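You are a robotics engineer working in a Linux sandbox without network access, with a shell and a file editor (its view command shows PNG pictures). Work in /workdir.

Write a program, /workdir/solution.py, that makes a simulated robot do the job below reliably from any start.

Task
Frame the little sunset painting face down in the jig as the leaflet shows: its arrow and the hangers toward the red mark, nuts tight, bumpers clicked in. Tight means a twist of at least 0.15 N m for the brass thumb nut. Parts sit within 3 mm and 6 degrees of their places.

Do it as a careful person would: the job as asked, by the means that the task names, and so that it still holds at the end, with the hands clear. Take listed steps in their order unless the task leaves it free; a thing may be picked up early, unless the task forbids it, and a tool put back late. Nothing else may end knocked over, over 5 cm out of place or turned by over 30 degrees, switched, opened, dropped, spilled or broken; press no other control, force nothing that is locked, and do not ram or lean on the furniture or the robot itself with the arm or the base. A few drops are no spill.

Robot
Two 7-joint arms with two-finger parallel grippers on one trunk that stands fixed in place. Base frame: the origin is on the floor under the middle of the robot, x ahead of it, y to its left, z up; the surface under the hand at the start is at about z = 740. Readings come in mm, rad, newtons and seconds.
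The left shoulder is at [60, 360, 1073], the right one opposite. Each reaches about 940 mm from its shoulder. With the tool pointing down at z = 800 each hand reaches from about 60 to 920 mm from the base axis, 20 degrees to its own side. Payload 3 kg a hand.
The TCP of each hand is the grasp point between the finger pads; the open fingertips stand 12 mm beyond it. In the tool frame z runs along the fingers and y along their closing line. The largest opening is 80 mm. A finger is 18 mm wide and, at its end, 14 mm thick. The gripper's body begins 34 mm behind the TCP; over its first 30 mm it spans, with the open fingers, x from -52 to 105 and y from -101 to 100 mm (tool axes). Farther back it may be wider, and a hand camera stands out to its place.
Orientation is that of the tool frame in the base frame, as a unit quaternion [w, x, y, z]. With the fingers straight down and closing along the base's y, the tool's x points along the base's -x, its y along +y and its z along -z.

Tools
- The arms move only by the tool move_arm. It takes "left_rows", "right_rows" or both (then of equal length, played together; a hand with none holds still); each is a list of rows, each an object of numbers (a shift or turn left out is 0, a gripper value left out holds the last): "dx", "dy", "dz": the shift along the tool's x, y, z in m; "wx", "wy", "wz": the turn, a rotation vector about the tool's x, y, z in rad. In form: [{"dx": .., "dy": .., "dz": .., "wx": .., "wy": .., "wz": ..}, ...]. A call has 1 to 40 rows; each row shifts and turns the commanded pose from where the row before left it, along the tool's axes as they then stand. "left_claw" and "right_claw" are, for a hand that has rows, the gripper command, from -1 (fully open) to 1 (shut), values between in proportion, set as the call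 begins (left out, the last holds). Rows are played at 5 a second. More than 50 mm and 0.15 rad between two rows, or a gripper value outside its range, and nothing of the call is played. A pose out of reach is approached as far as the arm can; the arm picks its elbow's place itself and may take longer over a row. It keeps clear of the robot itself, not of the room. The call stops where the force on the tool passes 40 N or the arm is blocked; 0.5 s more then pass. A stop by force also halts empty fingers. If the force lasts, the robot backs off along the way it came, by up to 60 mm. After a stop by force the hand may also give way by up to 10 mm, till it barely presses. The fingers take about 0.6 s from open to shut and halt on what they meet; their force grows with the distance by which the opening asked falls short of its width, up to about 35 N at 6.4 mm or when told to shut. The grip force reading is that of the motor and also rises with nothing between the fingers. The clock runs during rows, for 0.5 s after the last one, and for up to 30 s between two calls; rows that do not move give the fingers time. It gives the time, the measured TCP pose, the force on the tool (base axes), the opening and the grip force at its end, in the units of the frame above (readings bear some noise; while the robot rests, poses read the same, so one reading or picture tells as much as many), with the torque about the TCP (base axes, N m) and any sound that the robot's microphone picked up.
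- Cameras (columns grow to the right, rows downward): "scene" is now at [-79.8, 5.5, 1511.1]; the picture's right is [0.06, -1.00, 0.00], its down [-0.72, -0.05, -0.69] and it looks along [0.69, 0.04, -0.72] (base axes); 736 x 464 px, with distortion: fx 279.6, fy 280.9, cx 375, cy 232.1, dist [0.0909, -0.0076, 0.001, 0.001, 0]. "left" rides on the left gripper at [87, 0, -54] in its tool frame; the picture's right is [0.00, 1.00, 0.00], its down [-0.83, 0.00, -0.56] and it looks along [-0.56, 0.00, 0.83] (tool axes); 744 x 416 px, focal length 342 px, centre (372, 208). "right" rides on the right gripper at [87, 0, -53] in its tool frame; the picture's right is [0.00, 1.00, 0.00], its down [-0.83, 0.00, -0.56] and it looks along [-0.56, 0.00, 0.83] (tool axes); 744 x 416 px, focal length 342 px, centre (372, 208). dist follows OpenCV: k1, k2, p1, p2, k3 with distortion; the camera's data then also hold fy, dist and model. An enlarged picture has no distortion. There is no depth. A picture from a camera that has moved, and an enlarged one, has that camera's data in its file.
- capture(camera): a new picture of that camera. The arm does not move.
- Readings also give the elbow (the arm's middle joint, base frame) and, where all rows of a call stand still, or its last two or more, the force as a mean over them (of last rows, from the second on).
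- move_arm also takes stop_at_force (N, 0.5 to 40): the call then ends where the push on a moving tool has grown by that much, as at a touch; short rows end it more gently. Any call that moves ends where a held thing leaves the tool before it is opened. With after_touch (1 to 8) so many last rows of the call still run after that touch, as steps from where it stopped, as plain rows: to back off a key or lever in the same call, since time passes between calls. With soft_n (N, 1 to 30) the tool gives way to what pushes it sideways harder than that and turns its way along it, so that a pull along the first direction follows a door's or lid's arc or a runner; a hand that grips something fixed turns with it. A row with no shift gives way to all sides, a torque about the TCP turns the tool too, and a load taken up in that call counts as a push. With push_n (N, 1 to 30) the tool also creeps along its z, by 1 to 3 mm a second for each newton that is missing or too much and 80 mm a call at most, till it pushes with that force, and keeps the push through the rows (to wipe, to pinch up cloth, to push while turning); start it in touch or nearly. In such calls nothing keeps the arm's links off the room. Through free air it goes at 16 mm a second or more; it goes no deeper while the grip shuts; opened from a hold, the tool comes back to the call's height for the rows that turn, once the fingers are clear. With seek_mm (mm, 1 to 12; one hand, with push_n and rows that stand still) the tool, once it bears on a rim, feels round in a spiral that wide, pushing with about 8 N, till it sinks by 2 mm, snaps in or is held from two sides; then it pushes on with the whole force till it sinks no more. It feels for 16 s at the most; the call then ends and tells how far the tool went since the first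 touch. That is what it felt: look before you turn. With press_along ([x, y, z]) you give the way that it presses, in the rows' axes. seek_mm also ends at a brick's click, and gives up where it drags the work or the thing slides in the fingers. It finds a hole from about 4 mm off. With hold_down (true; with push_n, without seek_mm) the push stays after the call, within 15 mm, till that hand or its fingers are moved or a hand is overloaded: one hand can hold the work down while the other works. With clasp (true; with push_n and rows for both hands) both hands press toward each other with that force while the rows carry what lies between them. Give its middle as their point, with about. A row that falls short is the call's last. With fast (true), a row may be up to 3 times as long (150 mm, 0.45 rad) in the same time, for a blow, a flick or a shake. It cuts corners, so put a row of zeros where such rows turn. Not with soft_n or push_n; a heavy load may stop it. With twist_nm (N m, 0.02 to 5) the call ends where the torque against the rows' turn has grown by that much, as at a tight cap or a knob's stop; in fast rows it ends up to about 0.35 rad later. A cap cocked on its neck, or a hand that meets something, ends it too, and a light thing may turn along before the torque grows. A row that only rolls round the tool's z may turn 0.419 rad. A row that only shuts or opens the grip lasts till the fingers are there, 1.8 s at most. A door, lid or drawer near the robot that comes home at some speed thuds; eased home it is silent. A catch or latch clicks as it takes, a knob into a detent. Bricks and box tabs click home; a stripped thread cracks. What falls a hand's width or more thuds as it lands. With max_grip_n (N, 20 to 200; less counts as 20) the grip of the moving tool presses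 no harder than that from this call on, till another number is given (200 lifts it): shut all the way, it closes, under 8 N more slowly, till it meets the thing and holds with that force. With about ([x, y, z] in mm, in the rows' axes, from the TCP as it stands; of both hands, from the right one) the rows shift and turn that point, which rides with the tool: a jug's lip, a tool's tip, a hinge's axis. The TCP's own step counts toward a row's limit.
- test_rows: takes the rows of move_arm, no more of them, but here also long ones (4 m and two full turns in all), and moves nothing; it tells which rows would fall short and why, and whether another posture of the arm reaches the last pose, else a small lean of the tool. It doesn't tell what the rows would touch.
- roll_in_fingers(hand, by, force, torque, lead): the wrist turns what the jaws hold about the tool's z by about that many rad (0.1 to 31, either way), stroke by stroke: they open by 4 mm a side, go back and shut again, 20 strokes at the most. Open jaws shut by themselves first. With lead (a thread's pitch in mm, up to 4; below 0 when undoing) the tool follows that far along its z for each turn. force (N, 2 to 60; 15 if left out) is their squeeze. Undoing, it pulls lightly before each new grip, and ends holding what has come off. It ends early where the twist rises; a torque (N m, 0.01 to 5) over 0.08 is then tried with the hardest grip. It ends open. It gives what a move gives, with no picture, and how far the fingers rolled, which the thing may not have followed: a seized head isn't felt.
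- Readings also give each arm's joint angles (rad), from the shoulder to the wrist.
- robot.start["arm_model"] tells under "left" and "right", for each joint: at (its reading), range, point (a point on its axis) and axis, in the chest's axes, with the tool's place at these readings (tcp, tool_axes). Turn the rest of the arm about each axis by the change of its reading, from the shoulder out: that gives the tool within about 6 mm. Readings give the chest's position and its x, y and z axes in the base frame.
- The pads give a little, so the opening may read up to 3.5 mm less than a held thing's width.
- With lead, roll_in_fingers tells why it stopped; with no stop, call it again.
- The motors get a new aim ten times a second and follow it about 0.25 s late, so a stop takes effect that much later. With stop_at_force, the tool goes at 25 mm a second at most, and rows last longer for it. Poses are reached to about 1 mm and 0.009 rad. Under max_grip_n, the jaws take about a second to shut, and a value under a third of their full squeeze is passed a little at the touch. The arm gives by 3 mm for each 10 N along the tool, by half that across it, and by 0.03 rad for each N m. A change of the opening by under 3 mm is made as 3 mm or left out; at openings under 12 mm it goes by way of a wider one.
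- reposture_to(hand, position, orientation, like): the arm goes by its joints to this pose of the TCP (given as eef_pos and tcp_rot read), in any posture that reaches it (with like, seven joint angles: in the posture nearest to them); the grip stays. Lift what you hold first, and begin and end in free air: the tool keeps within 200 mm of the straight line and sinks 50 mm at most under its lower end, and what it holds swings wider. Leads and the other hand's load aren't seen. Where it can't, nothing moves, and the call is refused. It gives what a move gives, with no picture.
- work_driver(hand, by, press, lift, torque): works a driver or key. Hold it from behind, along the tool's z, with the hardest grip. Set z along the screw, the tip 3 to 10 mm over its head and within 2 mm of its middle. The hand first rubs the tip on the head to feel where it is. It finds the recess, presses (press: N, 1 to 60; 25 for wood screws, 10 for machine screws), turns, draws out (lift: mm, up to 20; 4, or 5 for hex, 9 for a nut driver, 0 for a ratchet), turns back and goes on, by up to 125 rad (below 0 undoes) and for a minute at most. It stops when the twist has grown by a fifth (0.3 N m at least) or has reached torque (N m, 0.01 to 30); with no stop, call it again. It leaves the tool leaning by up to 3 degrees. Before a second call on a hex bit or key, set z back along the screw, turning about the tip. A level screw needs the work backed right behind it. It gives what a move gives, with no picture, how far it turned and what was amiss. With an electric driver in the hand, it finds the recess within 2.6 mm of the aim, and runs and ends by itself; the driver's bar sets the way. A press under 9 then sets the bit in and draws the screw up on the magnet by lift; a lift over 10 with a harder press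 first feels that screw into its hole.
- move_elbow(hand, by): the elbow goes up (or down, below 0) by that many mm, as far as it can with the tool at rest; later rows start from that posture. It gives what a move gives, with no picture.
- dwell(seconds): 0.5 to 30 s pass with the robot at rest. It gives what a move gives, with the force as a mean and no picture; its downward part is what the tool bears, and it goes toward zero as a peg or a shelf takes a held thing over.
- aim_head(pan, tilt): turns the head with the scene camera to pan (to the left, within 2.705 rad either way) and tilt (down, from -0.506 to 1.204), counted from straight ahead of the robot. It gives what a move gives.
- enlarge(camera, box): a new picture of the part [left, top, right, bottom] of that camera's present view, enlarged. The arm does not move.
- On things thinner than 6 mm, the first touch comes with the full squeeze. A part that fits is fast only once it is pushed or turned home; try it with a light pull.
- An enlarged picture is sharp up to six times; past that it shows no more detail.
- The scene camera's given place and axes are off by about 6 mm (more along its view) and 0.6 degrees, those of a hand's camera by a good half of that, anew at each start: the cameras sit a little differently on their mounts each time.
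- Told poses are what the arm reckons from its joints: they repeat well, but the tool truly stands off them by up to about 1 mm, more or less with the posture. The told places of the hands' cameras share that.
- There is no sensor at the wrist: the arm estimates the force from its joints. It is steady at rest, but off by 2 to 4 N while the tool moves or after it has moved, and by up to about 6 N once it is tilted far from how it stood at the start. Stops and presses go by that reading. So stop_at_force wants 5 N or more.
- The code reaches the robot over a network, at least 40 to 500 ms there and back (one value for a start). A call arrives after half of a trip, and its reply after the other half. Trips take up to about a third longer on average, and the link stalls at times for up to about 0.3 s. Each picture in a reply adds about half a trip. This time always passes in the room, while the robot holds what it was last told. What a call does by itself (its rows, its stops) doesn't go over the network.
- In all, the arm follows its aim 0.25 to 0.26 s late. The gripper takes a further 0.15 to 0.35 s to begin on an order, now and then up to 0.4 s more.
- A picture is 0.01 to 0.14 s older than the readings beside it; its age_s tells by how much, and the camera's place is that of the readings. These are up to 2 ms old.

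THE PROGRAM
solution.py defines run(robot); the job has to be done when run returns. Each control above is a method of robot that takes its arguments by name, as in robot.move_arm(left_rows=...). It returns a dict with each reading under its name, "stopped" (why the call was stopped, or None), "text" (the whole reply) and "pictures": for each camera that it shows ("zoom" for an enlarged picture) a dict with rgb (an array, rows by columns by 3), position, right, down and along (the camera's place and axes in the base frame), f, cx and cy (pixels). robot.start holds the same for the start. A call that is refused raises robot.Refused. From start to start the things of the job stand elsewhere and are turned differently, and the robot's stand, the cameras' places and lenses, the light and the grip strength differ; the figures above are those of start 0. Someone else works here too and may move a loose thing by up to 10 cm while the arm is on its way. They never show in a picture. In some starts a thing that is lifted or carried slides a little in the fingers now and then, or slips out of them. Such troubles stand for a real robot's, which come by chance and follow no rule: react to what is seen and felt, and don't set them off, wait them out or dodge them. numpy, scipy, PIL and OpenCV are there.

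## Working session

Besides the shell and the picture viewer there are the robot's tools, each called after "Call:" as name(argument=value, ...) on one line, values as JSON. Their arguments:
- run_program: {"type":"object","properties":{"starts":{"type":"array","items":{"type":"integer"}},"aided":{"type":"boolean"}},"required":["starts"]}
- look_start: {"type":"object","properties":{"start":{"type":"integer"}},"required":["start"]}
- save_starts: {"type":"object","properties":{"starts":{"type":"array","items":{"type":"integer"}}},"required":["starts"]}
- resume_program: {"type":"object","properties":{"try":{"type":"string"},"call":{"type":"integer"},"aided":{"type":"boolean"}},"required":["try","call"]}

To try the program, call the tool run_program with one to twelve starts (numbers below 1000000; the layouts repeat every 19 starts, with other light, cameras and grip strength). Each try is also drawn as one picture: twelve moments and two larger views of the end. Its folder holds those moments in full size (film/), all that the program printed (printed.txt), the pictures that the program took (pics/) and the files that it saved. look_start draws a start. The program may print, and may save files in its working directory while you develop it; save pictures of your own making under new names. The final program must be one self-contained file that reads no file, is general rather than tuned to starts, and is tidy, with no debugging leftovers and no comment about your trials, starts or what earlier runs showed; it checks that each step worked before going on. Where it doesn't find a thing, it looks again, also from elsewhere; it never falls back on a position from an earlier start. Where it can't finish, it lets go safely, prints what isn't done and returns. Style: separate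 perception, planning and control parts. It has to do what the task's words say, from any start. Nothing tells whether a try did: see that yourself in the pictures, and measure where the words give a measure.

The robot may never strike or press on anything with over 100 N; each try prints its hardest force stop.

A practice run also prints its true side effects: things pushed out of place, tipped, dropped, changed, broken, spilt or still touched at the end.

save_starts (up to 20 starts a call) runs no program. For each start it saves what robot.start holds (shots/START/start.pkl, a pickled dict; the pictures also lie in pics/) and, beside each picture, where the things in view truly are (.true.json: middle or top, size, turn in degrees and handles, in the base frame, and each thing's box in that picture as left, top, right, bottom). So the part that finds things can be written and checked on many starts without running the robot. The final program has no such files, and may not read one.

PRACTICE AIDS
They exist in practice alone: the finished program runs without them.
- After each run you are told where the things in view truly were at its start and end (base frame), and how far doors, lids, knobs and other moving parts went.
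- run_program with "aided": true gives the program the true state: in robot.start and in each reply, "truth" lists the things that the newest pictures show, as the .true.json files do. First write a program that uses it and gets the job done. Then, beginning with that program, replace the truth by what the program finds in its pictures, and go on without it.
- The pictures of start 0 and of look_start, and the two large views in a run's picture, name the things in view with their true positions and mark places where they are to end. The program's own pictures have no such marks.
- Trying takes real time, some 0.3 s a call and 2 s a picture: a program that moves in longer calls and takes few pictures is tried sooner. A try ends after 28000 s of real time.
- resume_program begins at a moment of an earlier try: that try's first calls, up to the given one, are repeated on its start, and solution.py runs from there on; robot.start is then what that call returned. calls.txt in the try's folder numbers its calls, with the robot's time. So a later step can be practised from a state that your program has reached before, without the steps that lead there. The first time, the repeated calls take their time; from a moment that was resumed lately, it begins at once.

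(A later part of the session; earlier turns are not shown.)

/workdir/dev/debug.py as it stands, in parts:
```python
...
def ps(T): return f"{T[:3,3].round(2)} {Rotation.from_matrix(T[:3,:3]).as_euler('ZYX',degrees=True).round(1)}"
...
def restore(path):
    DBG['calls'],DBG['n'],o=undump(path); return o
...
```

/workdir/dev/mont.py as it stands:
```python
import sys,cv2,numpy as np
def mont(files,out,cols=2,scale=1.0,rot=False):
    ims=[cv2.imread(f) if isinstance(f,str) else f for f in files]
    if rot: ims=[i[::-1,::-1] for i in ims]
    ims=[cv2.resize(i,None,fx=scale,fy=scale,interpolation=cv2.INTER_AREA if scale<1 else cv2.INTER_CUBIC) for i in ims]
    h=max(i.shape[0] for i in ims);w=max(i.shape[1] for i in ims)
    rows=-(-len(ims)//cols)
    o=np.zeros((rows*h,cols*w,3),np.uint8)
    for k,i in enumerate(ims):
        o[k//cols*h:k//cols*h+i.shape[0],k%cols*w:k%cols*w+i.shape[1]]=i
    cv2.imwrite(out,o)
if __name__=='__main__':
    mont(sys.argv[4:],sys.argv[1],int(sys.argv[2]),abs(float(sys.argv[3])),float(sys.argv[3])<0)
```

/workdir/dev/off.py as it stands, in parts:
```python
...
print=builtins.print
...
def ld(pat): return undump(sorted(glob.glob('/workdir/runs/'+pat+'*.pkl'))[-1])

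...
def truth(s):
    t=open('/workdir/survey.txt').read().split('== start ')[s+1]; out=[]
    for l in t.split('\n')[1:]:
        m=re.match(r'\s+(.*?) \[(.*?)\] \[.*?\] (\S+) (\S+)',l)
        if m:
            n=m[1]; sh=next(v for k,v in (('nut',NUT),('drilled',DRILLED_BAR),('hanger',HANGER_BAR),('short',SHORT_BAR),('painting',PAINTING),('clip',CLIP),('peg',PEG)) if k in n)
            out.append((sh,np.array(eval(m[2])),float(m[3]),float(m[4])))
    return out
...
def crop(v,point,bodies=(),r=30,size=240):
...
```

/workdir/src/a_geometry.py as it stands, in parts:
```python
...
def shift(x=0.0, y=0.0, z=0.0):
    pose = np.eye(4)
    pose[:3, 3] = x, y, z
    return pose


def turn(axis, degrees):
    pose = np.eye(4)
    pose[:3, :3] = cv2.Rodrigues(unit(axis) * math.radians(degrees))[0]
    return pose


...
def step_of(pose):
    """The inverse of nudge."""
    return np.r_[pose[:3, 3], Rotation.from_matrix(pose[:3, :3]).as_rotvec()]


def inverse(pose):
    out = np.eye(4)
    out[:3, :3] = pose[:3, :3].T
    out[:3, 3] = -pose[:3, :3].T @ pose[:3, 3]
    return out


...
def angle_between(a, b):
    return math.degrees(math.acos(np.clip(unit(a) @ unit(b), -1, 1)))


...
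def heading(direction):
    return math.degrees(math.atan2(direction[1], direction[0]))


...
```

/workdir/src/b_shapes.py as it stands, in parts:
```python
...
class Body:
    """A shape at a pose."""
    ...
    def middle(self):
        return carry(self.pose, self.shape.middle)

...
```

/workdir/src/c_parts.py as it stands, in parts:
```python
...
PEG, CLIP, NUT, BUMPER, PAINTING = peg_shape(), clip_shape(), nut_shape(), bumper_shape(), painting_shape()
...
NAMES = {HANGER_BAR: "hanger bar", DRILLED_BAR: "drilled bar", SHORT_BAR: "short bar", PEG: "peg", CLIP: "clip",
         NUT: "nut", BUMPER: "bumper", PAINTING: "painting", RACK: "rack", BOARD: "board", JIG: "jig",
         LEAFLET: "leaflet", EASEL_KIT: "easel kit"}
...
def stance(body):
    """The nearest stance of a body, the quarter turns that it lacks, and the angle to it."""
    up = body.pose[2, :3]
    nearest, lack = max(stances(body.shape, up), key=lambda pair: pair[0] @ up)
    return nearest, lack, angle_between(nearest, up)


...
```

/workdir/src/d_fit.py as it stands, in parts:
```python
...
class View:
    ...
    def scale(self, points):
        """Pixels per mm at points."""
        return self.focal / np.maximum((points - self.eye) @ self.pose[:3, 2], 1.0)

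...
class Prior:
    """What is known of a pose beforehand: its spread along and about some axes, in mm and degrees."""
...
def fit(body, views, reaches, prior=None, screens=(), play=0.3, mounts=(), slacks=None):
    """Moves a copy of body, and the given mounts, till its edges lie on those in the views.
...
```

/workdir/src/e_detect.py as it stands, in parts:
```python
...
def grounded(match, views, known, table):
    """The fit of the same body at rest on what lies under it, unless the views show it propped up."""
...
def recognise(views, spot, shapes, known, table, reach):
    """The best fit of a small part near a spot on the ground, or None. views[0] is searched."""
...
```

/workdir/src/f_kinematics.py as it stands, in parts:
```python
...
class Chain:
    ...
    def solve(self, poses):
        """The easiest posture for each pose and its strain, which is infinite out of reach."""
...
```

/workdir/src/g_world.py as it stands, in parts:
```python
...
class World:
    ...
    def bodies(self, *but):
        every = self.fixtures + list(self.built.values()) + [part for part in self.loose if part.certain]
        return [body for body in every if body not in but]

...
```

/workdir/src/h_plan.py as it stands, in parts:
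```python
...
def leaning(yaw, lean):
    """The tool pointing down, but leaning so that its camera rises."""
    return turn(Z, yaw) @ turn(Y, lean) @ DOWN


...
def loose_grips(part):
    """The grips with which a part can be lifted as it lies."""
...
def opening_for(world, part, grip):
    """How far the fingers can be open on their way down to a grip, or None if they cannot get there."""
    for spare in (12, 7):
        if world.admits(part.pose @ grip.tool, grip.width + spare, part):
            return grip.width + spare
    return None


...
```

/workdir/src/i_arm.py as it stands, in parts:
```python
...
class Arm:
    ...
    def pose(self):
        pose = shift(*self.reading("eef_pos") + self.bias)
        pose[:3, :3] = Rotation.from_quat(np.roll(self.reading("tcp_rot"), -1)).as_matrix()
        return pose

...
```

View /tmp/m.jpg

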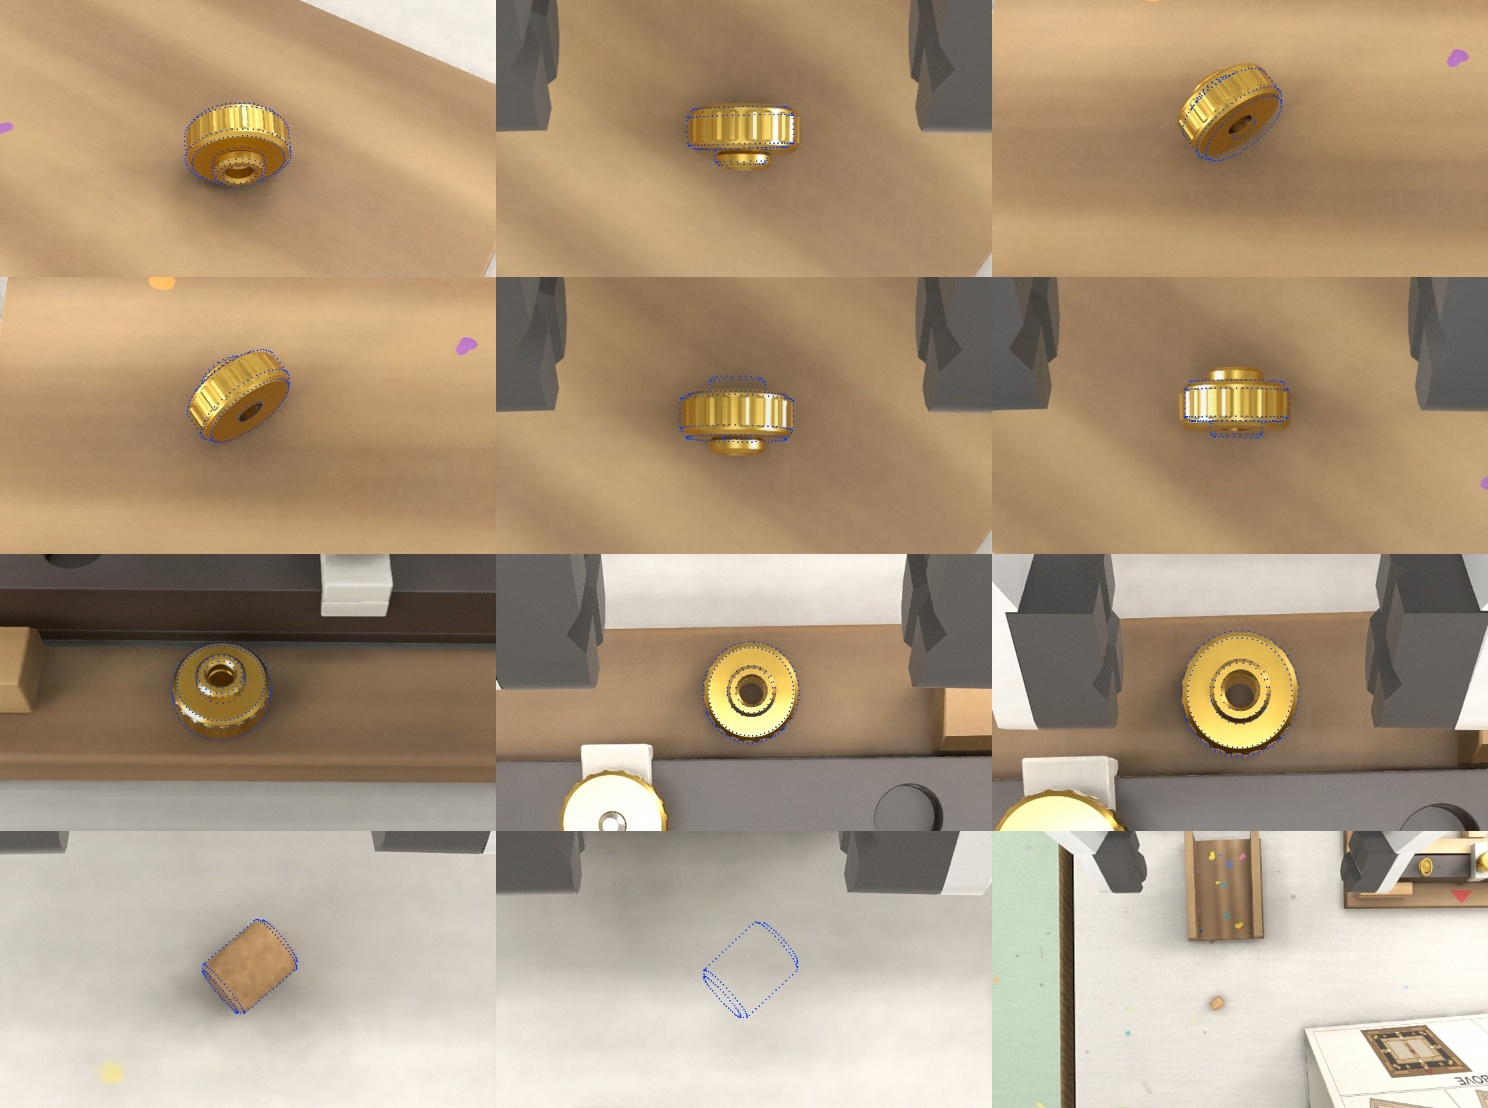

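```bash
cd /workdir && cat > /tmp/t1.py <<'E'
exec(open('/workdir/dev/off.py').read())
crew=restore('/workdir/runs/039_start47/ck_nuts.pkl'); w=crew.world
known=[b for b in w.bodies()]
print([(NAMES[b.shape],b.middle.round()) for b in w.fixtures], w.table)
v5,(b5,)=ld('039_start47/d205')
print(ps(b5.pose),b5.middle,stance(b5))
for n in (201,202,203,204,205,206,207,208,209,227,228):
    v,(b,)=ld(f'039_start47/d{n}')
    m0=fit(b5,[v],(),None)
    m=fit(b5,[v],(2,1.5,1,0.7),Prior(b5.pose,(5,5,1),(4,4,15)))
    print(n,'stored',b.middle.round(1),round(stance(b)[2],1),'| as205',round(m0.support,2),'| refit',m.body.middle.round(1),round(stance(m.body)[2],1),round(m.support,2),round(m.evidence),end=' ')
    g=grounded(m,[v],known,w.table); print('| grounded',g.body.middle.round(1),round(g.support,2),end=' ')
    r=recognise([v],np.r_[b5.middle[:2],749],[NUT],known,w.table,15); print('| rec',r.body.middle.round(1),round(r.support,2),round(r.evidence),round(angle_between(r.body.pose[:3,2],b5.pose[:3,2])))
E
python3 /tmp/t1.py
```

```text
[('jig', array([674., 156., 753.])), ('leaflet', array([1019.,  172.,  872.])), ('easel kit', array([686., 796., 808.])), ('rack', array([ 769., -146.,  757.])), ('board', array([ 602., -154.,  749.]))] 740.8466337840309
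[584.55 -80.57 759.79] [-56.4  60.3  90. ] [579.97 -83.61 759.79] (array([-0.87,  0.5 ,  0.  ]), 1, 0.003212488280199919)
201 stored [581.6 -83.4 759.8] 0.0 | as205 0.33 | refit [579.1 -84.7 756.2] 2.7 0.54 60 | grounded [581.5 -83.4 759.8] 0.81 | rec [578.1 -85.6 758.1] 0.83 64 180
202 stored [580.3 -85.9 746.6] 4.2 | as205 0.45 | refit [580.4 -84.9 757.1] 4.6 0.66 55 | grounded [580.8 -84.7 759.8] 0.61 | rec [580.4 -85.9 746.8] 0.71 67 5
203 stored [581.6 -84.6 753.4] 2.6 | as205 0.88 | refit [580.4 -83.6 758.7] 0.1 0.91 88 | grounded [580.  -83.6 759.8] 0.9 | rec [580.7 -83.6 758.1] 0.92 87 0
204 stored [580.3 -85.7 749.1] 4.3 | as205 0.46 | refit [580.3 -84.9 756.5] 4.6 0.66 54 | grounded [580.7 -84.6 759.8] 0.62 | rec [578.9 -85.9 761.1] 0.68 69 177
205 stored [580.  -83.6 759.8] 0.0 | as205 0.85 | refit [580.3 -83.6 758.9] 0.1 0.91 88 | grounded [580.  -83.6 759.8] 0.91 | rec [580.5 -83.7 758.4] 0.92 87 0
206 stored [578.9 -86.  759.8] 0.0 | as205 0.43 | refit [580.3 -85.  755.3] 3.4 0.67 66 | grounded [580.9 -84.8 759.8] 0.56 | rec [580.5 -86.2 745.3] 0.73 56 5
207 stored [580.7 -84.4 742. ] 4.0 | as205 0.58 | refit [581.  -84.1 757. ] 1.2 0.8 81 | grounded [580.9 -84.2 759.8] 0.78 | rec [580.7 -84.4 741.9] 0.65 54 176
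208 stored [580.  -83.5 759.8] 0.0 | as205 0.87 | refit [580.3 -83.5 759. ] 0.1 0.91 88 | grounded [580.  -83.5 759.8] 0.91 | rec [580.5 -83.5 758.6] 0.91 86 0
209 stored [580.4 -86.  746.6] 4.6 | as205 0.45 | refit [580.1 -85.1 754.2] 3.8 0.61 50 | grounded [580.8 -84.8 759.8] 0.54 | rec [580.4 -86.1 746.1] 0.74 59 5
227 stored [581.3 -84.5 759.8] 0.0 | as205 0.41 | refit [580.3 -85.1 755.9] 5.4 0.63 49 | grounded [580.9 -84.8 759.8] 0.65 | rec [580.3 -86.4 746.2] 0.72 60 5
228 stored [581.3 -84.6 759.8] 0.0 | as205 0.4 | refit [580.3 -85.  755.6] 1.8 0.6 60 | grounded [581.1 -84.7 759.8] 0.7 | rec [580.7 -85.7 752. ] 0.69 69 3
```

```bash
cd /workdir && cat > /tmp/t1.py <<'E'
exec(open('/workdir/dev/off.py').read())
crew=restore('/workdir/runs/039_start47/ck_nuts.pkl'); w=crew.world
known=[b for b in w.bodies()]
v5,(b5,)=ld('039_start47/d205')
ims=[]
for n in (202,206,207,228,205,201):
    v,(b,)=ld(f'039_start47/d{n}')
    m=fit(b5,[v],(2,2,1.5,1,0.7,0.5),Prior(b5.pose,(5,5,0.02),(0.02,0.02,15)))
    print(n,m.support,m.body.middle,v.scale(b5.middle))
    ims.append(crop(v,m.body.middle,[m.body],r=15,size=480))
mont(ims,'/tmp/m.jpg',3)
E
python3 /tmp/t1.py
```

```text
202 0.6297741772051082 [580.88 -84.63 759.79] 7.719444223747942
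206 0.5536076250273916 [580.88 -84.76 759.79] 7.747354959029896
207 0.7625898652583655 [580.88 -84.24 759.79] 7.75062723366091
228 0.694908161152722 [581.08 -84.68 759.79] 9.798403789776113
205 0.9017578027271554 [579.96 -83.61 759.79] 7.220603560472783
201 0.8107811552299234 [581.53 -83.38 759.79] 7.208604856406355
```

View /tmp/m.jpg

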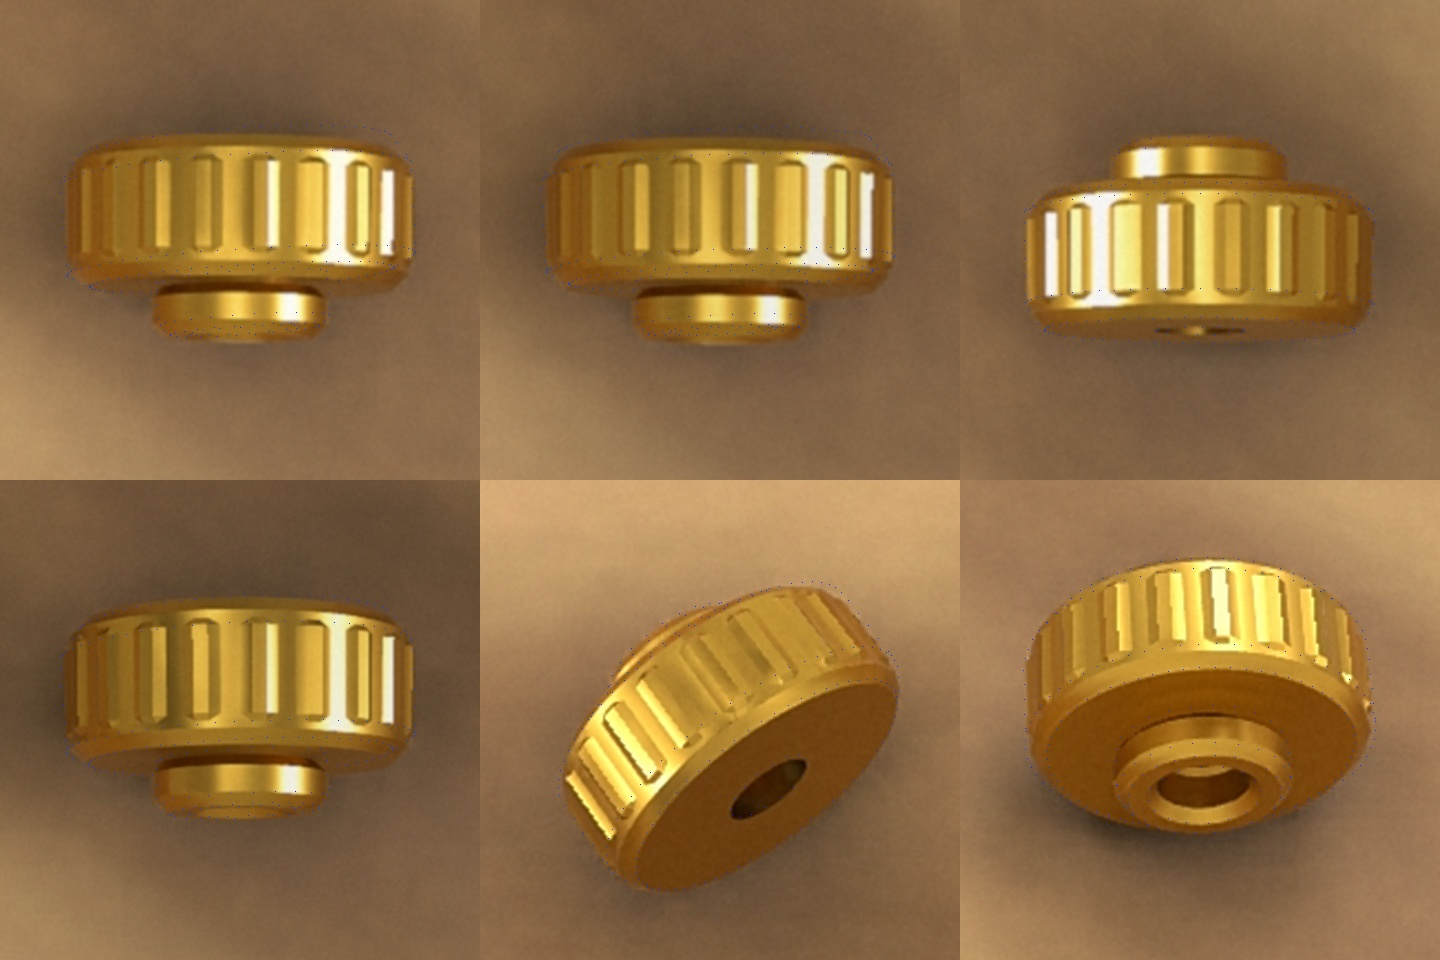

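```bash
cd /workdir && cat > /tmp/t1.py <<'E'
exec(open('/workdir/dev/off.py').read())
crew=restore('/workdir/runs/039_start47/ck_nuts.pkl'); w=crew.world
p=[p for p in w.loose if p.shape is BUMPER and p.middle[0]>900][0]
print(p.middle,heading(p.pose[:3,2]),stance(p))
arm=crew.right; ch=arm.chain
print(ch.limits.T, ch.points)
g=loose_grips(p); picks=np.array([p.pose@x.tool for x in g])
for lim in (0.55,0.4,0.25,0.1):
    ch.limits[3,0]=lim
    j,s=ch.solve(picks)
    o=np.argsort(s)[:40]
    seen=set()
    for k in o:
        key=(g[k].width,round(angle_between(picks[k][:3,2],-Z)),round(heading(picks[k][:3,2])))
        if key not in seen and np.isfinite(s[k]): seen.add(key); print(lim,key,round(s[k],1),j[k].round(2),opening_for(w,p,g[k]))
ch.limits[3,0]=0.55
for lean in (0,14,24,36,46,-24,-32):
    print(lean,[round(float(x),1) for x in ch.solve([shift(*p.middle+3*Z)@leaning(y,lean) for y in range(0,360,30)])[1]])
for s in range(19):
    import json
    far=[(NAMES[sh],m) for sh,m,y,t in truth(s) if min(np.hypot(m[0]-60,m[1]-360),np.hypot(m[0]-60,m[1]+360))>790]
    print(s,[(n,m.round(),round(min(np.hypot(m[0]-60,m[1]-360),np.hypot(m[0]-60,m[1]+360)))) for n,m in far])
E
python3 /tmp/t1.py
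```

```text
[ 917.14 -156.4   747.78] 130.6337747764312 (array([-1.  , -0.08,  0.  ]), 1, 2.366067376053655)
[[-2.86 -1.73 -2.86  0.55 -2.86 -0.58 -3.65]
 [ 2.86  1.73  2.86  3.04  2.86  3.12  2.08]] [[  59.93 -360.21 1073.  ]
 [  59.93 -360.21 1073.  ]
 [  65.03 -359.61 1389.  ]
 [ 146.03 -343.93 1387.6 ]
 [ 506.25 -273.7  1247.7 ]
 [ 506.25 -273.7  1247.7 ]
 [ 592.75 -256.92 1140.8 ]]
0 [inf, inf, inf, inf, inf, inf, inf, inf, inf, inf, inf, inf]
14 [inf, inf, inf, inf, inf, inf, inf, inf, inf, inf, inf, inf]
24 [inf, inf, inf, inf, inf, inf, inf, inf, inf, inf, inf, inf]
36 [inf, inf, inf, inf, inf, inf, inf, inf, inf, inf, inf, inf]
46 [inf, inf, inf, inf, inf, inf, 4.2, inf, inf, inf, inf, inf]
-24 [inf, inf, inf, inf, inf, inf, inf, inf, inf, inf, inf, inf]
-32 [inf, inf, inf, inf, inf, inf, inf, inf, inf, inf, inf, inf]
0 [('nut', array([ 858., -230.,  745.]), 809), ('clip', array([806.,  -2., 743.]), 827), ('clip', array([843., 225., 743.]), 795), ('clip', array([860.,  91., 743.]), 844)]
1 []
2 [('nut', array([833.,  72., 745.]), 825), ('clip', array([830., -59., 743.]), 827), ('peg', array([836.,  27., 746.]), 844)]
3 []
4 []
5 []
6 []
7 []
8 []
9 [('clip', array([868., 146., 743.]), 836)]
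10 []
11 []
12 [('nut', array([818.,  61., 745.]), 815), ('clip', array([817., -37., 743.]), 823)]
13 []
14 [('nut', array([861.,   5., 745.]), 876), ('clip', array([ 820., -116.,  743.]), 798)]
15 []
16 []
17 []
18 [('painting', array([ 824., -158.,  780.]), 790)]
```

```bash
cd /workdir && for s in 41 49 42; do echo == $s; grep -n -B9 "Setback\|40 N" runs/039_start$s/log.txt | cut -c1-130 | head -90; done
```

```text
== 41
28-  d016_load_drilled_bar s=0.77 [-0.3  0.   0.  -0.   0.9 -0.5]
29-  d017_load_drilled_bar s=0.69 [-1.1  0.1  0.  -0.   1.3 -0.3]
30-  down 4.87 [-2.1 -1.  -0.4]
31-  d018_load_drilled_bar s=0.70 [-0.1  0.  -0.   0.  -0.1 -0.1]
32-  down 3.99 [-0.4  1.3 -0.3]
33-  d019_load_drilled_bar s=0.71 [-0.   0.   0.  -0.  -0.  -0.1]
34-  down 4.08 [-0.9 -0.6 -0.7]
35-[146 d19] ! [434. 104. 752.]
36-  d020_examine_drilled_bar s=0.92 [ 0.4 -0.9  0.  -0.   0.   0.5]
37:Setback: the drilled bar does not go down into the jig.
--
99-  closed 21.3 22 [ 0.21 -0.    0.06]
100-  d060_load_peg s=0.86 [ 0.  -0.6 -0.   0.8  0.   0.1]
101-  d061_load_peg s=0.86 [ 0.  -0.  -0.   0.9 -0.  -0. ]
102-  d062_sighted_short_bar s=0.81 [ 0.6 -0.1 -0.   0.   0.   0.1]
103-  d063_sighted_drilled_bar s=0.95 [-0.   0.9 -0.   0.  -0.  -0.5]
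104-  enter True [-0.07 -0.19  0.08] 9.41 2.4
105-  d064_sighted_short_bar s=0.83 [ 0.1 -0.3 -0.   0.   0.   0.2]
106-  d065_sighted_drilled_bar s=0.91 [-0.1 -0.4  0.   0.   0.  -0.1]
107-  seated 0.0
108:STOP[330] move_arm stopped in row 6 (right hand): the force on the tool passed its limit at 40 N (the readings are from after 
== 49
230-  d142_sighted_short_bar s=0.76 [-0.2  0.7 -0.   0.   0.  -0.6]
231-  d143_seated_nut s=0.80 [-0.   0.2  0.4 -0.   0.1 -0. ]
232-  nut 0.38 clip 0.78 0.56
233-[730 d143] DRAG nut [447.  68. 749.] left lean 0
234-  d144_examine_nut s=0.90 [-0.7  0.7 -0.4  0.2  1.1 -0. ]
235-  touch 3.23 1.0 [-2.   0.8  9.2]
236-  dragged [-29.79  18.33   1.23] [-30.31  17.5    0.  ] [ 1.3 -0.2 -0.7]
237-  d145_examine_nut s=0.19 [ -8.3  20.9   5.1  12.7 -77.    0. ]
238-[742 d145] ! [418.  86. 746.]
239:Setback: the nut is not where it was.
240-[752 d147] nut [445.  69. 748.] left lean 0 w22 -> (array([485., 212., 744.]), 0)
241-  d148_examine_nut s=0.78 [ 0.2  0.3 -0.2 -1.8 -2.   0. ]
242-  d149_examine_nut s=0.76 [-0.9  0.9 -0.3  3.8  1.   0. ]
243-[759 d149] ! [446.  68. 748.]
244:Setback: something is in the way of the nut.
245-[769 d151] DRAG nut [446.  68. 748.] right lean 7
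246-  d152_examine_nut s=0.91 [ 1.9 -1.8  0.1 -7.2 -6.4 -0. ]
247:STOP[778] move_arm stopped in row 3 (right hand): the force on the tool passed its limit at 40 N (the readings are from after 
248-  touch -0.31 -0.31 [-2.7 -1.3  0.4]
249-  dragged [-30.55  17.86  -1.21] [-30.31  17.5    0.  ] [-1.3 -1.5 -0.6]
250-  d153_examine_nut s=0.00 [-0.1  0.7 -0.   0.   0.   0. ]
251-[782 d153] ! [414.  87. 746.]
252:Setback: the nut is not where it was.
== 42
1-pa100/2.0 sh79 sh78 ha73 dr73 pe88 cl73 cl73 cl75/0.17 cl80 pe74/1.0 nu72 bu79 cl50/1.10 nu65/0.42 cl50/1.9 nu66 cl49/1.14 bu61/
2-CHECKPOINT survey call 46 t=74.4 real=570
3-[46 d0] ! [509. 302. 759.]
4:Setback: neither hand gets at the hanger bar.
5-[55 d2] ! [509. 302. 759.]
6:Setback: neither hand gets at the hanger bar.
7-[63 d4] ! [509. 302. 759.]
8:Setback: neither hand gets at the hanger bar.
9-[71 d6] ! [509. 302. 759.]
10:Setback: neither hand gets at the hanger bar.
11-[79 d8] ! [509. 302. 759.]
12:Setback: neither hand gets at the hanger bar.
13-[87 d10] ! [509. 302. 759.]
14:Setback: neither hand gets at the hanger bar.
15-[95 d12] nut [452. 291. 769.] left lean 0 w22 -> (array([542., 383., 743.]), 0)
16-  d013_examine_nut s=0.32 [  2.8  -0.6   3.1 -10.8  -1.4   0. ]
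17-[98 d13] ! [452. 291. 769.]
18:Setback: the nut is not where it was.
19-[106 d15] ! [509. 302. 759.]
20:Setback: neither hand gets at the hanger bar.
21-[114 d17] nut [452. 291. 769.] left lean 7 w22 -> (array([542., 383., 742.]), 0)
22-  d018_examine_nut s=0.49 [ 1.3 -0.3 -2.3 -3.8 -0.2 -0. ]
23-[117 d18] ! [452. 291. 769.]
24:Setback: the nut is not where it was.
25-[125 d20] ! [509. 302. 759.]
26:Setback: neither hand gets at the hanger bar.
27-[133 d22] ! [509. 302. 759.]
28:Setback: neither hand gets at the hanger bar.
29-[141 d24] ! [509. 302. 759.]
30:Setback: neither hand gets at the hanger bar.
31-[149 d26] ! [509. 302. 759.]
32:Setback: neither hand gets at the hanger bar.
```

```bash
cd /workdir && sed -n 252,275p runs/039_start49/log.txt | cut -c1-130; sed -n 24,48p runs/039_start41/log.txt | cut -c1-130; python3 -c "
import sys; sys.path.insert(0,'dev')
import cv2,glob,numpy as np
ims=[cv2.resize(cv2.imread(sorted(glob.glob(f'runs/039_start{s}/d{n:03d}*.jpg'))[0]),(620,346)) for s,n in ((41,17),(41,19),(49,144),(49,148),(49,149),(49,152))]
cv2.imwrite('/tmp/m.jpg',np.vstack([np.hstack(ims[i:i+2]) for i in range(0,6,2)]))"
```

```text
Setback: the nut is not where it was.
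[804 d157] nut [444.  69. 752.] right lean 2 w22 -> ('nut', 0)
  d158_examine_nut s=0.86 [-2.3  0.2 -6.2 -0.1  8.3 -0. ]
[808 d158] nut [444.  69. 746.] right lean 23 w22 -> ('nut', 0)
  d159_examine_nut s=0.87 [0.  0.  0.3 0.4 1.4 0. ]
  d160_examine_nut s=0.94 [ 0.1  0.1 -0.  -0.  -0.   0. ]
  closed 19.1 21.8 [-1.    0.   -0.28]
  d161_load_nut s=0.87 [ 0.9 -0.1 -0.4 -0.1 -0.1 -0. ]
  d162_load_nut s=0.87 [ 0.   0.  -0.  -0.1 -0.  -0. ]
  d163_sighted_hanger_bar s=0.37 [ 0.  -0.5  0.  -0.   0.   0.7]
  enter True [0.57 0.54 0.01] 9.1 -1.5
  d164_sighted_hanger_bar s=0.41 [ 0.1  0.6  0.  -0.  -0.  -0.1]
  d165_seated_nut s=0.88 [-0.2  0.8  5.1 -0.4 -0.1  0. ]
  seated 5.09
  d166_sighted_hanger_bar s=0.49 [ 0.1 -0.2  0.   0.  -0.   0.2]
  d167_seated_nut s=0.84 [-0.5  0.4  5.2 -0.5  0.2 -0. ]
  nut 5.16 clip 0.45 1.96
STOP[882] roll_in_fingers the twist at the wrist rose to the torque asked for
  screw 0.3 True the twist at the wrist rose to the
  d168_sighted_hanger_bar s=0.50 [-0.1  0.2  0.  -0.  -0.  -0.2]
  d169_seated_nut s=0.77 [-0.4  0.4  0.7 -0.3  0.1  0. ]
  nut 0.67 clip 0.47 2.25
CHECKPOINT nuts call 888 t=1495.9 real=2173
[888 d169] bumper [ 585. -436.  748.] right lean 46 w17 -> (array([ 637., -412.,  752.]), 0)
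[109 d13] drilled bar [513. 314. 760.] left lean 0 w26 -> ('bar', 2)
  d014_examine_drilled_bar s=0.93 [-0.2 -0.4  0.1  0.   0.  -0. ]
  d015_examine_drilled_bar s=0.89 [-0.1  0.2  0.  -0.   0.   0. ]
  closed 25.8 26.0 [-0.3   0.   -0.63]
  d016_load_drilled_bar s=0.77 [-0.3  0.   0.  -0.   0.9 -0.5]
  d017_load_drilled_bar s=0.69 [-1.1  0.1  0.  -0.   1.3 -0.3]
  down 4.87 [-2.1 -1.  -0.4]
  d018_load_drilled_bar s=0.70 [-0.1  0.  -0.   0.  -0.1 -0.1]
  down 3.99 [-0.4  1.3 -0.3]
  d019_load_drilled_bar s=0.71 [-0.   0.   0.  -0.  -0.  -0.1]
  down 4.08 [-0.9 -0.6 -0.7]
[146 d19] ! [434. 104. 752.]
  d020_examine_drilled_bar s=0.92 [ 0.4 -0.9  0.  -0.   0.   0.5]
Setback: the drilled bar does not go down into the jig.
[163 d22] drilled bar [513. 313. 760.] left lean 0 w26 -> ('bar', 2)
  d023_examine_drilled_bar s=0.93 [ 0.   0.1  0.  -0.  -0.   0. ]
  d024_examine_drilled_bar s=0.89 [-0. -0. -0. -0.  0. -0.]
  closed 25.8 26.0 [0.56 0.   1.08]
  d025_load_drilled_bar s=0.89 [-0.1  0.1  0.  -0.   0.9  0. ]
  d026_load_drilled_bar s=0.88 [ 0.3 -0.   0.  -0.  -0.3  0.1]
  down -0.44 [-3.  -1.6  1.4]
  d027_seated_drilled_bar s=0.86 [-0.1 -0.6  0.  -0.  -0.   0. ]
  result 0.86 [-0.14 -0.64  0.01 -0.   -0.01  0.05]
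[187 d27] short bar [692. 202. 760.] left lean 0 w26 -> ('bar', 1)
  d028_examine_short_bar s=0.92 [-0.4 -0.1 -0.   0.  -0.  -0. ]
```

View /tmp/m.jpg

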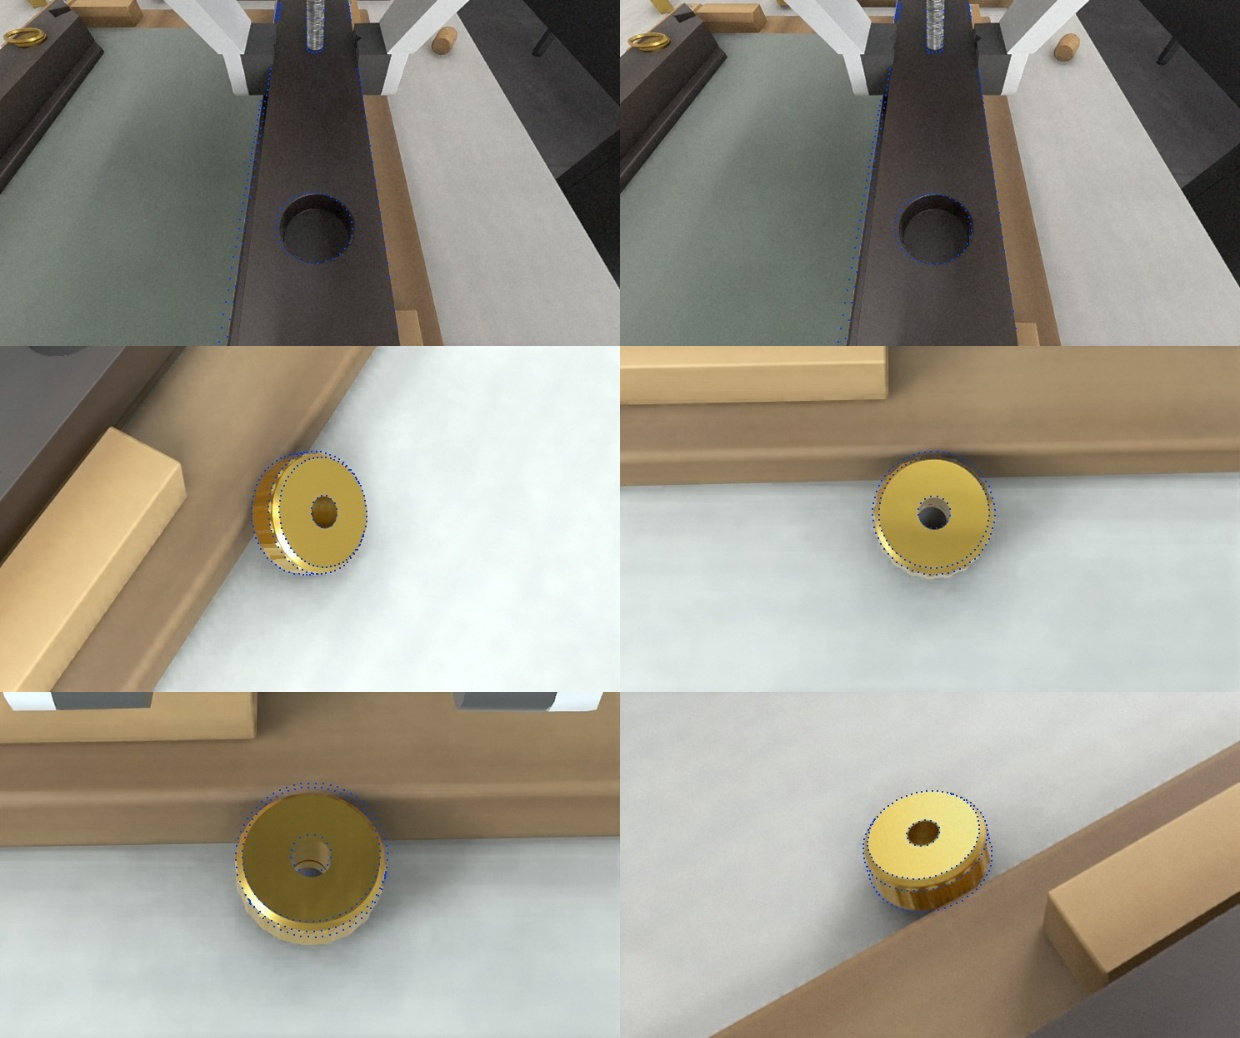

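```bash
cd /workdir && sed -n 12,27p runs/039_start47/log.txt | cut -c1-130; cat > /tmp/t1.py <<'E'
exec(open('/workdir/dev/off.py').read())
import time
def study(s,n,ref):
    v,(b,)=ld(f'039_start{s}/d{n:03d}')
    tool=v.tool
    res=[]
    t=time.time()
    for x,z,tilt in itertools.product((0,-6,6,-12,12,-20,20),(-4,0,4,8,12),(0,-3,3,-8,8,-14,14)):
        st=tool@shift(x,0,z)@turn(Y,tilt)@inverse(tool)@b.pose
        m=fit(Body(b.shape,st),[v],(3,2,1.5,1,0.7,0.5,0.4),Prior(st,(3,0.1,3),(0.1,4,0.5),tool[:3,:3]),play=0.01)
        res.append((m.support,(x,z,tilt),step_of(inverse(tool)@m.body.pose@inverse(b.pose)@tool)*K))
    res.sort(key=lambda r:-r[0])
    print(s,n,NAMES[b.shape],fit(b,[v],()).support,round(time.time()-t))
    for r in res[:3]: print('   ',round(r[0],2),r[1],r[2].round(1))
    print('   hits',[r[1] for r in res if r[0]>res[0][0]-0.03][:30])
for s,n in ((41,16),(41,17),(41,19),(47,9),(47,10),(47,11)): study(s,n,0)
E
python3 /tmp/t1.py
```

```text
[67 d5] hanger bar [750. 474. 761.] left lean 0 w26 -> ('bar', 0)
  d006_examine_hanger_bar s=0.88 [ 0.6 -0.9 -0.1  0.   0.  -0.3]
  d007_examine_hanger_bar s=0.84 [ 0.1 -0.2 -0.  -0.  -0.  -0. ]
  closed 25.5 26.0 [ 0.21 -0.   -0.47]
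  d008_load_hanger_bar s=0.74 [ 0.6  0.1  0.  -0.  -1.7  0.9]
  d009_load_hanger_bar s=0.73 [ 0.1  0.1 -0.  -0.  -0.2  0. ]
STOP[82] move_arm stopped in row 12 (left hand): the held thing left the tool; the commanded pose is now the measured one
  down 24.66 [-1.6 -0.2  2.7]
  d010_load_hanger_bar s=0.56 [-10.7   0.1 -12.1   0.1   4.8   0.6]
  down 17.58 [-1.3 -2.2  2.4]
  d011_load_hanger_bar s=0.72 [-4.9  0.2 -9.5  0.1 -1.5 -1.1]
  down 8.24 [-2.9 -0.5  2.1]
[100 d11] ! [764. 156. 753.]
  d012_examine_hanger_bar s=0.84 [15.6 -0.5  0.  -0.  -0.  -0.1]
Setback: the hanger bar does not go down into the jig.
[117 d14] hanger bar [751. 473. 761.] left lean 0 w26 -> ('bar', 0)
41 16 drilled bar 0.765641329474898 4
    0.89 (-6, 4, -8) [-0.4  0.   0.3  0.  -0.4 -0.2]
    0.89 (-6, 0, -14) [-0.5  0.  -0.2  0.  -1.  -0.2]
    0.89 (0, -4, -14) [-0.4  0.  -0.3  0.  -1.1 -0.2]
   hits [(-6, 4, -8), (-6, 0, -14), (0, -4, -14)]
41 17 drilled bar 0.6933272019829613 4
    0.94 (-6, 4, -8) [-1.3  0.  -0.1 -0.  -2.5 -0.7]
    0.93 (-6, -4, -14) [-1.3  0.  -0.3 -0.1 -2.8 -0.7]
    0.93 (-6, 0, -14) [-1.3  0.  -0.3 -0.  -2.9 -0.6]
   hits [(-6, 4, -8), (-6, -4, -14), (-6, 0, -14)]
41 19 drilled bar 0.711154757961776 4
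    0.91 (-6, 0, -14) [-1.4  0.  -0.4 -0.  -2.8 -0.6]
    0.9 (-6, -4, -14) [-1.3  0.  -0.5 -0.1 -2.9 -0.6]
    0.81 (0, -4, -14) [-0.9 -0.1  0.2 -0.  -1.6 -0.4]
   hits [(-6, 0, -14), (-6, -4, -14)]
47 9 hanger bar 0.7294539493105381 4
    0.91 (0, -4, -14) [ 0.   0.  -0.2  0.  -2.5  0.5]
    0.75 (20, 0, -14) [22.7 -0.1  0.3  0.1 -1.8  0.5]
    0.75 (20, 4, -8) [27.4 -0.1  0.4  0.1 -1.7  0.5]
   hits [(0, -4, -14)]
47 10 hanger bar 0.5631172551977518 4
    0.89 (12, 12, 3) [ 7.8 -0.  11.6 -0.   5.2  0.9]
    0.89 (6, 12, 0) [ 7.6 -0.  11.7 -0.   5.3  0.9]
    0.89 (6, 12, 3) [ 7.6 -0.  11.7 -0.   5.3  0.9]
   hits [(12, 12, 3), (6, 12, 0), (6, 12, 3), (6, 12, -3), (12, 8, 0), (12, 12, 0), (12, 12, -3), (12, 8, -3), (6, 8, -3), (12, 8, -8), (20, 4, -8)]
47 11 hanger bar 0.7171854639223196 4
    0.89 (12, 4, -3) [13.3 -0.1  2.  -0.   2.2 -0.1]
    0.89 (12, 8, -8) [13.2 -0.1  2.  -0.   2.2 -0.1]
    0.88 (12, 0, 3) [13.3 -0.1  1.9 -0.   2.2 -0.1]
   hits [(12, 4, -3), (12, 8, -8), (12, 0, 3), (12, 4, 0), (12, 4, 3), (20, 4, -8), (20, 0, -3), (20, 0, 0), (20, 0, -8), (20, 4, -14), (20, -4, -3), (12, 8, -3), (6, 8, -3), (6, 12, -3), (6, 12, 0), (6, 8, 0), (6, 8, 3), (6, 8, -8), (6, 4, 0), (6, 4, 3), (12, 4, -8), (12, 0, -3), (12, 0, 0), (20, 0, 3), (12, 8, 0), (0, 12, 0)]
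```

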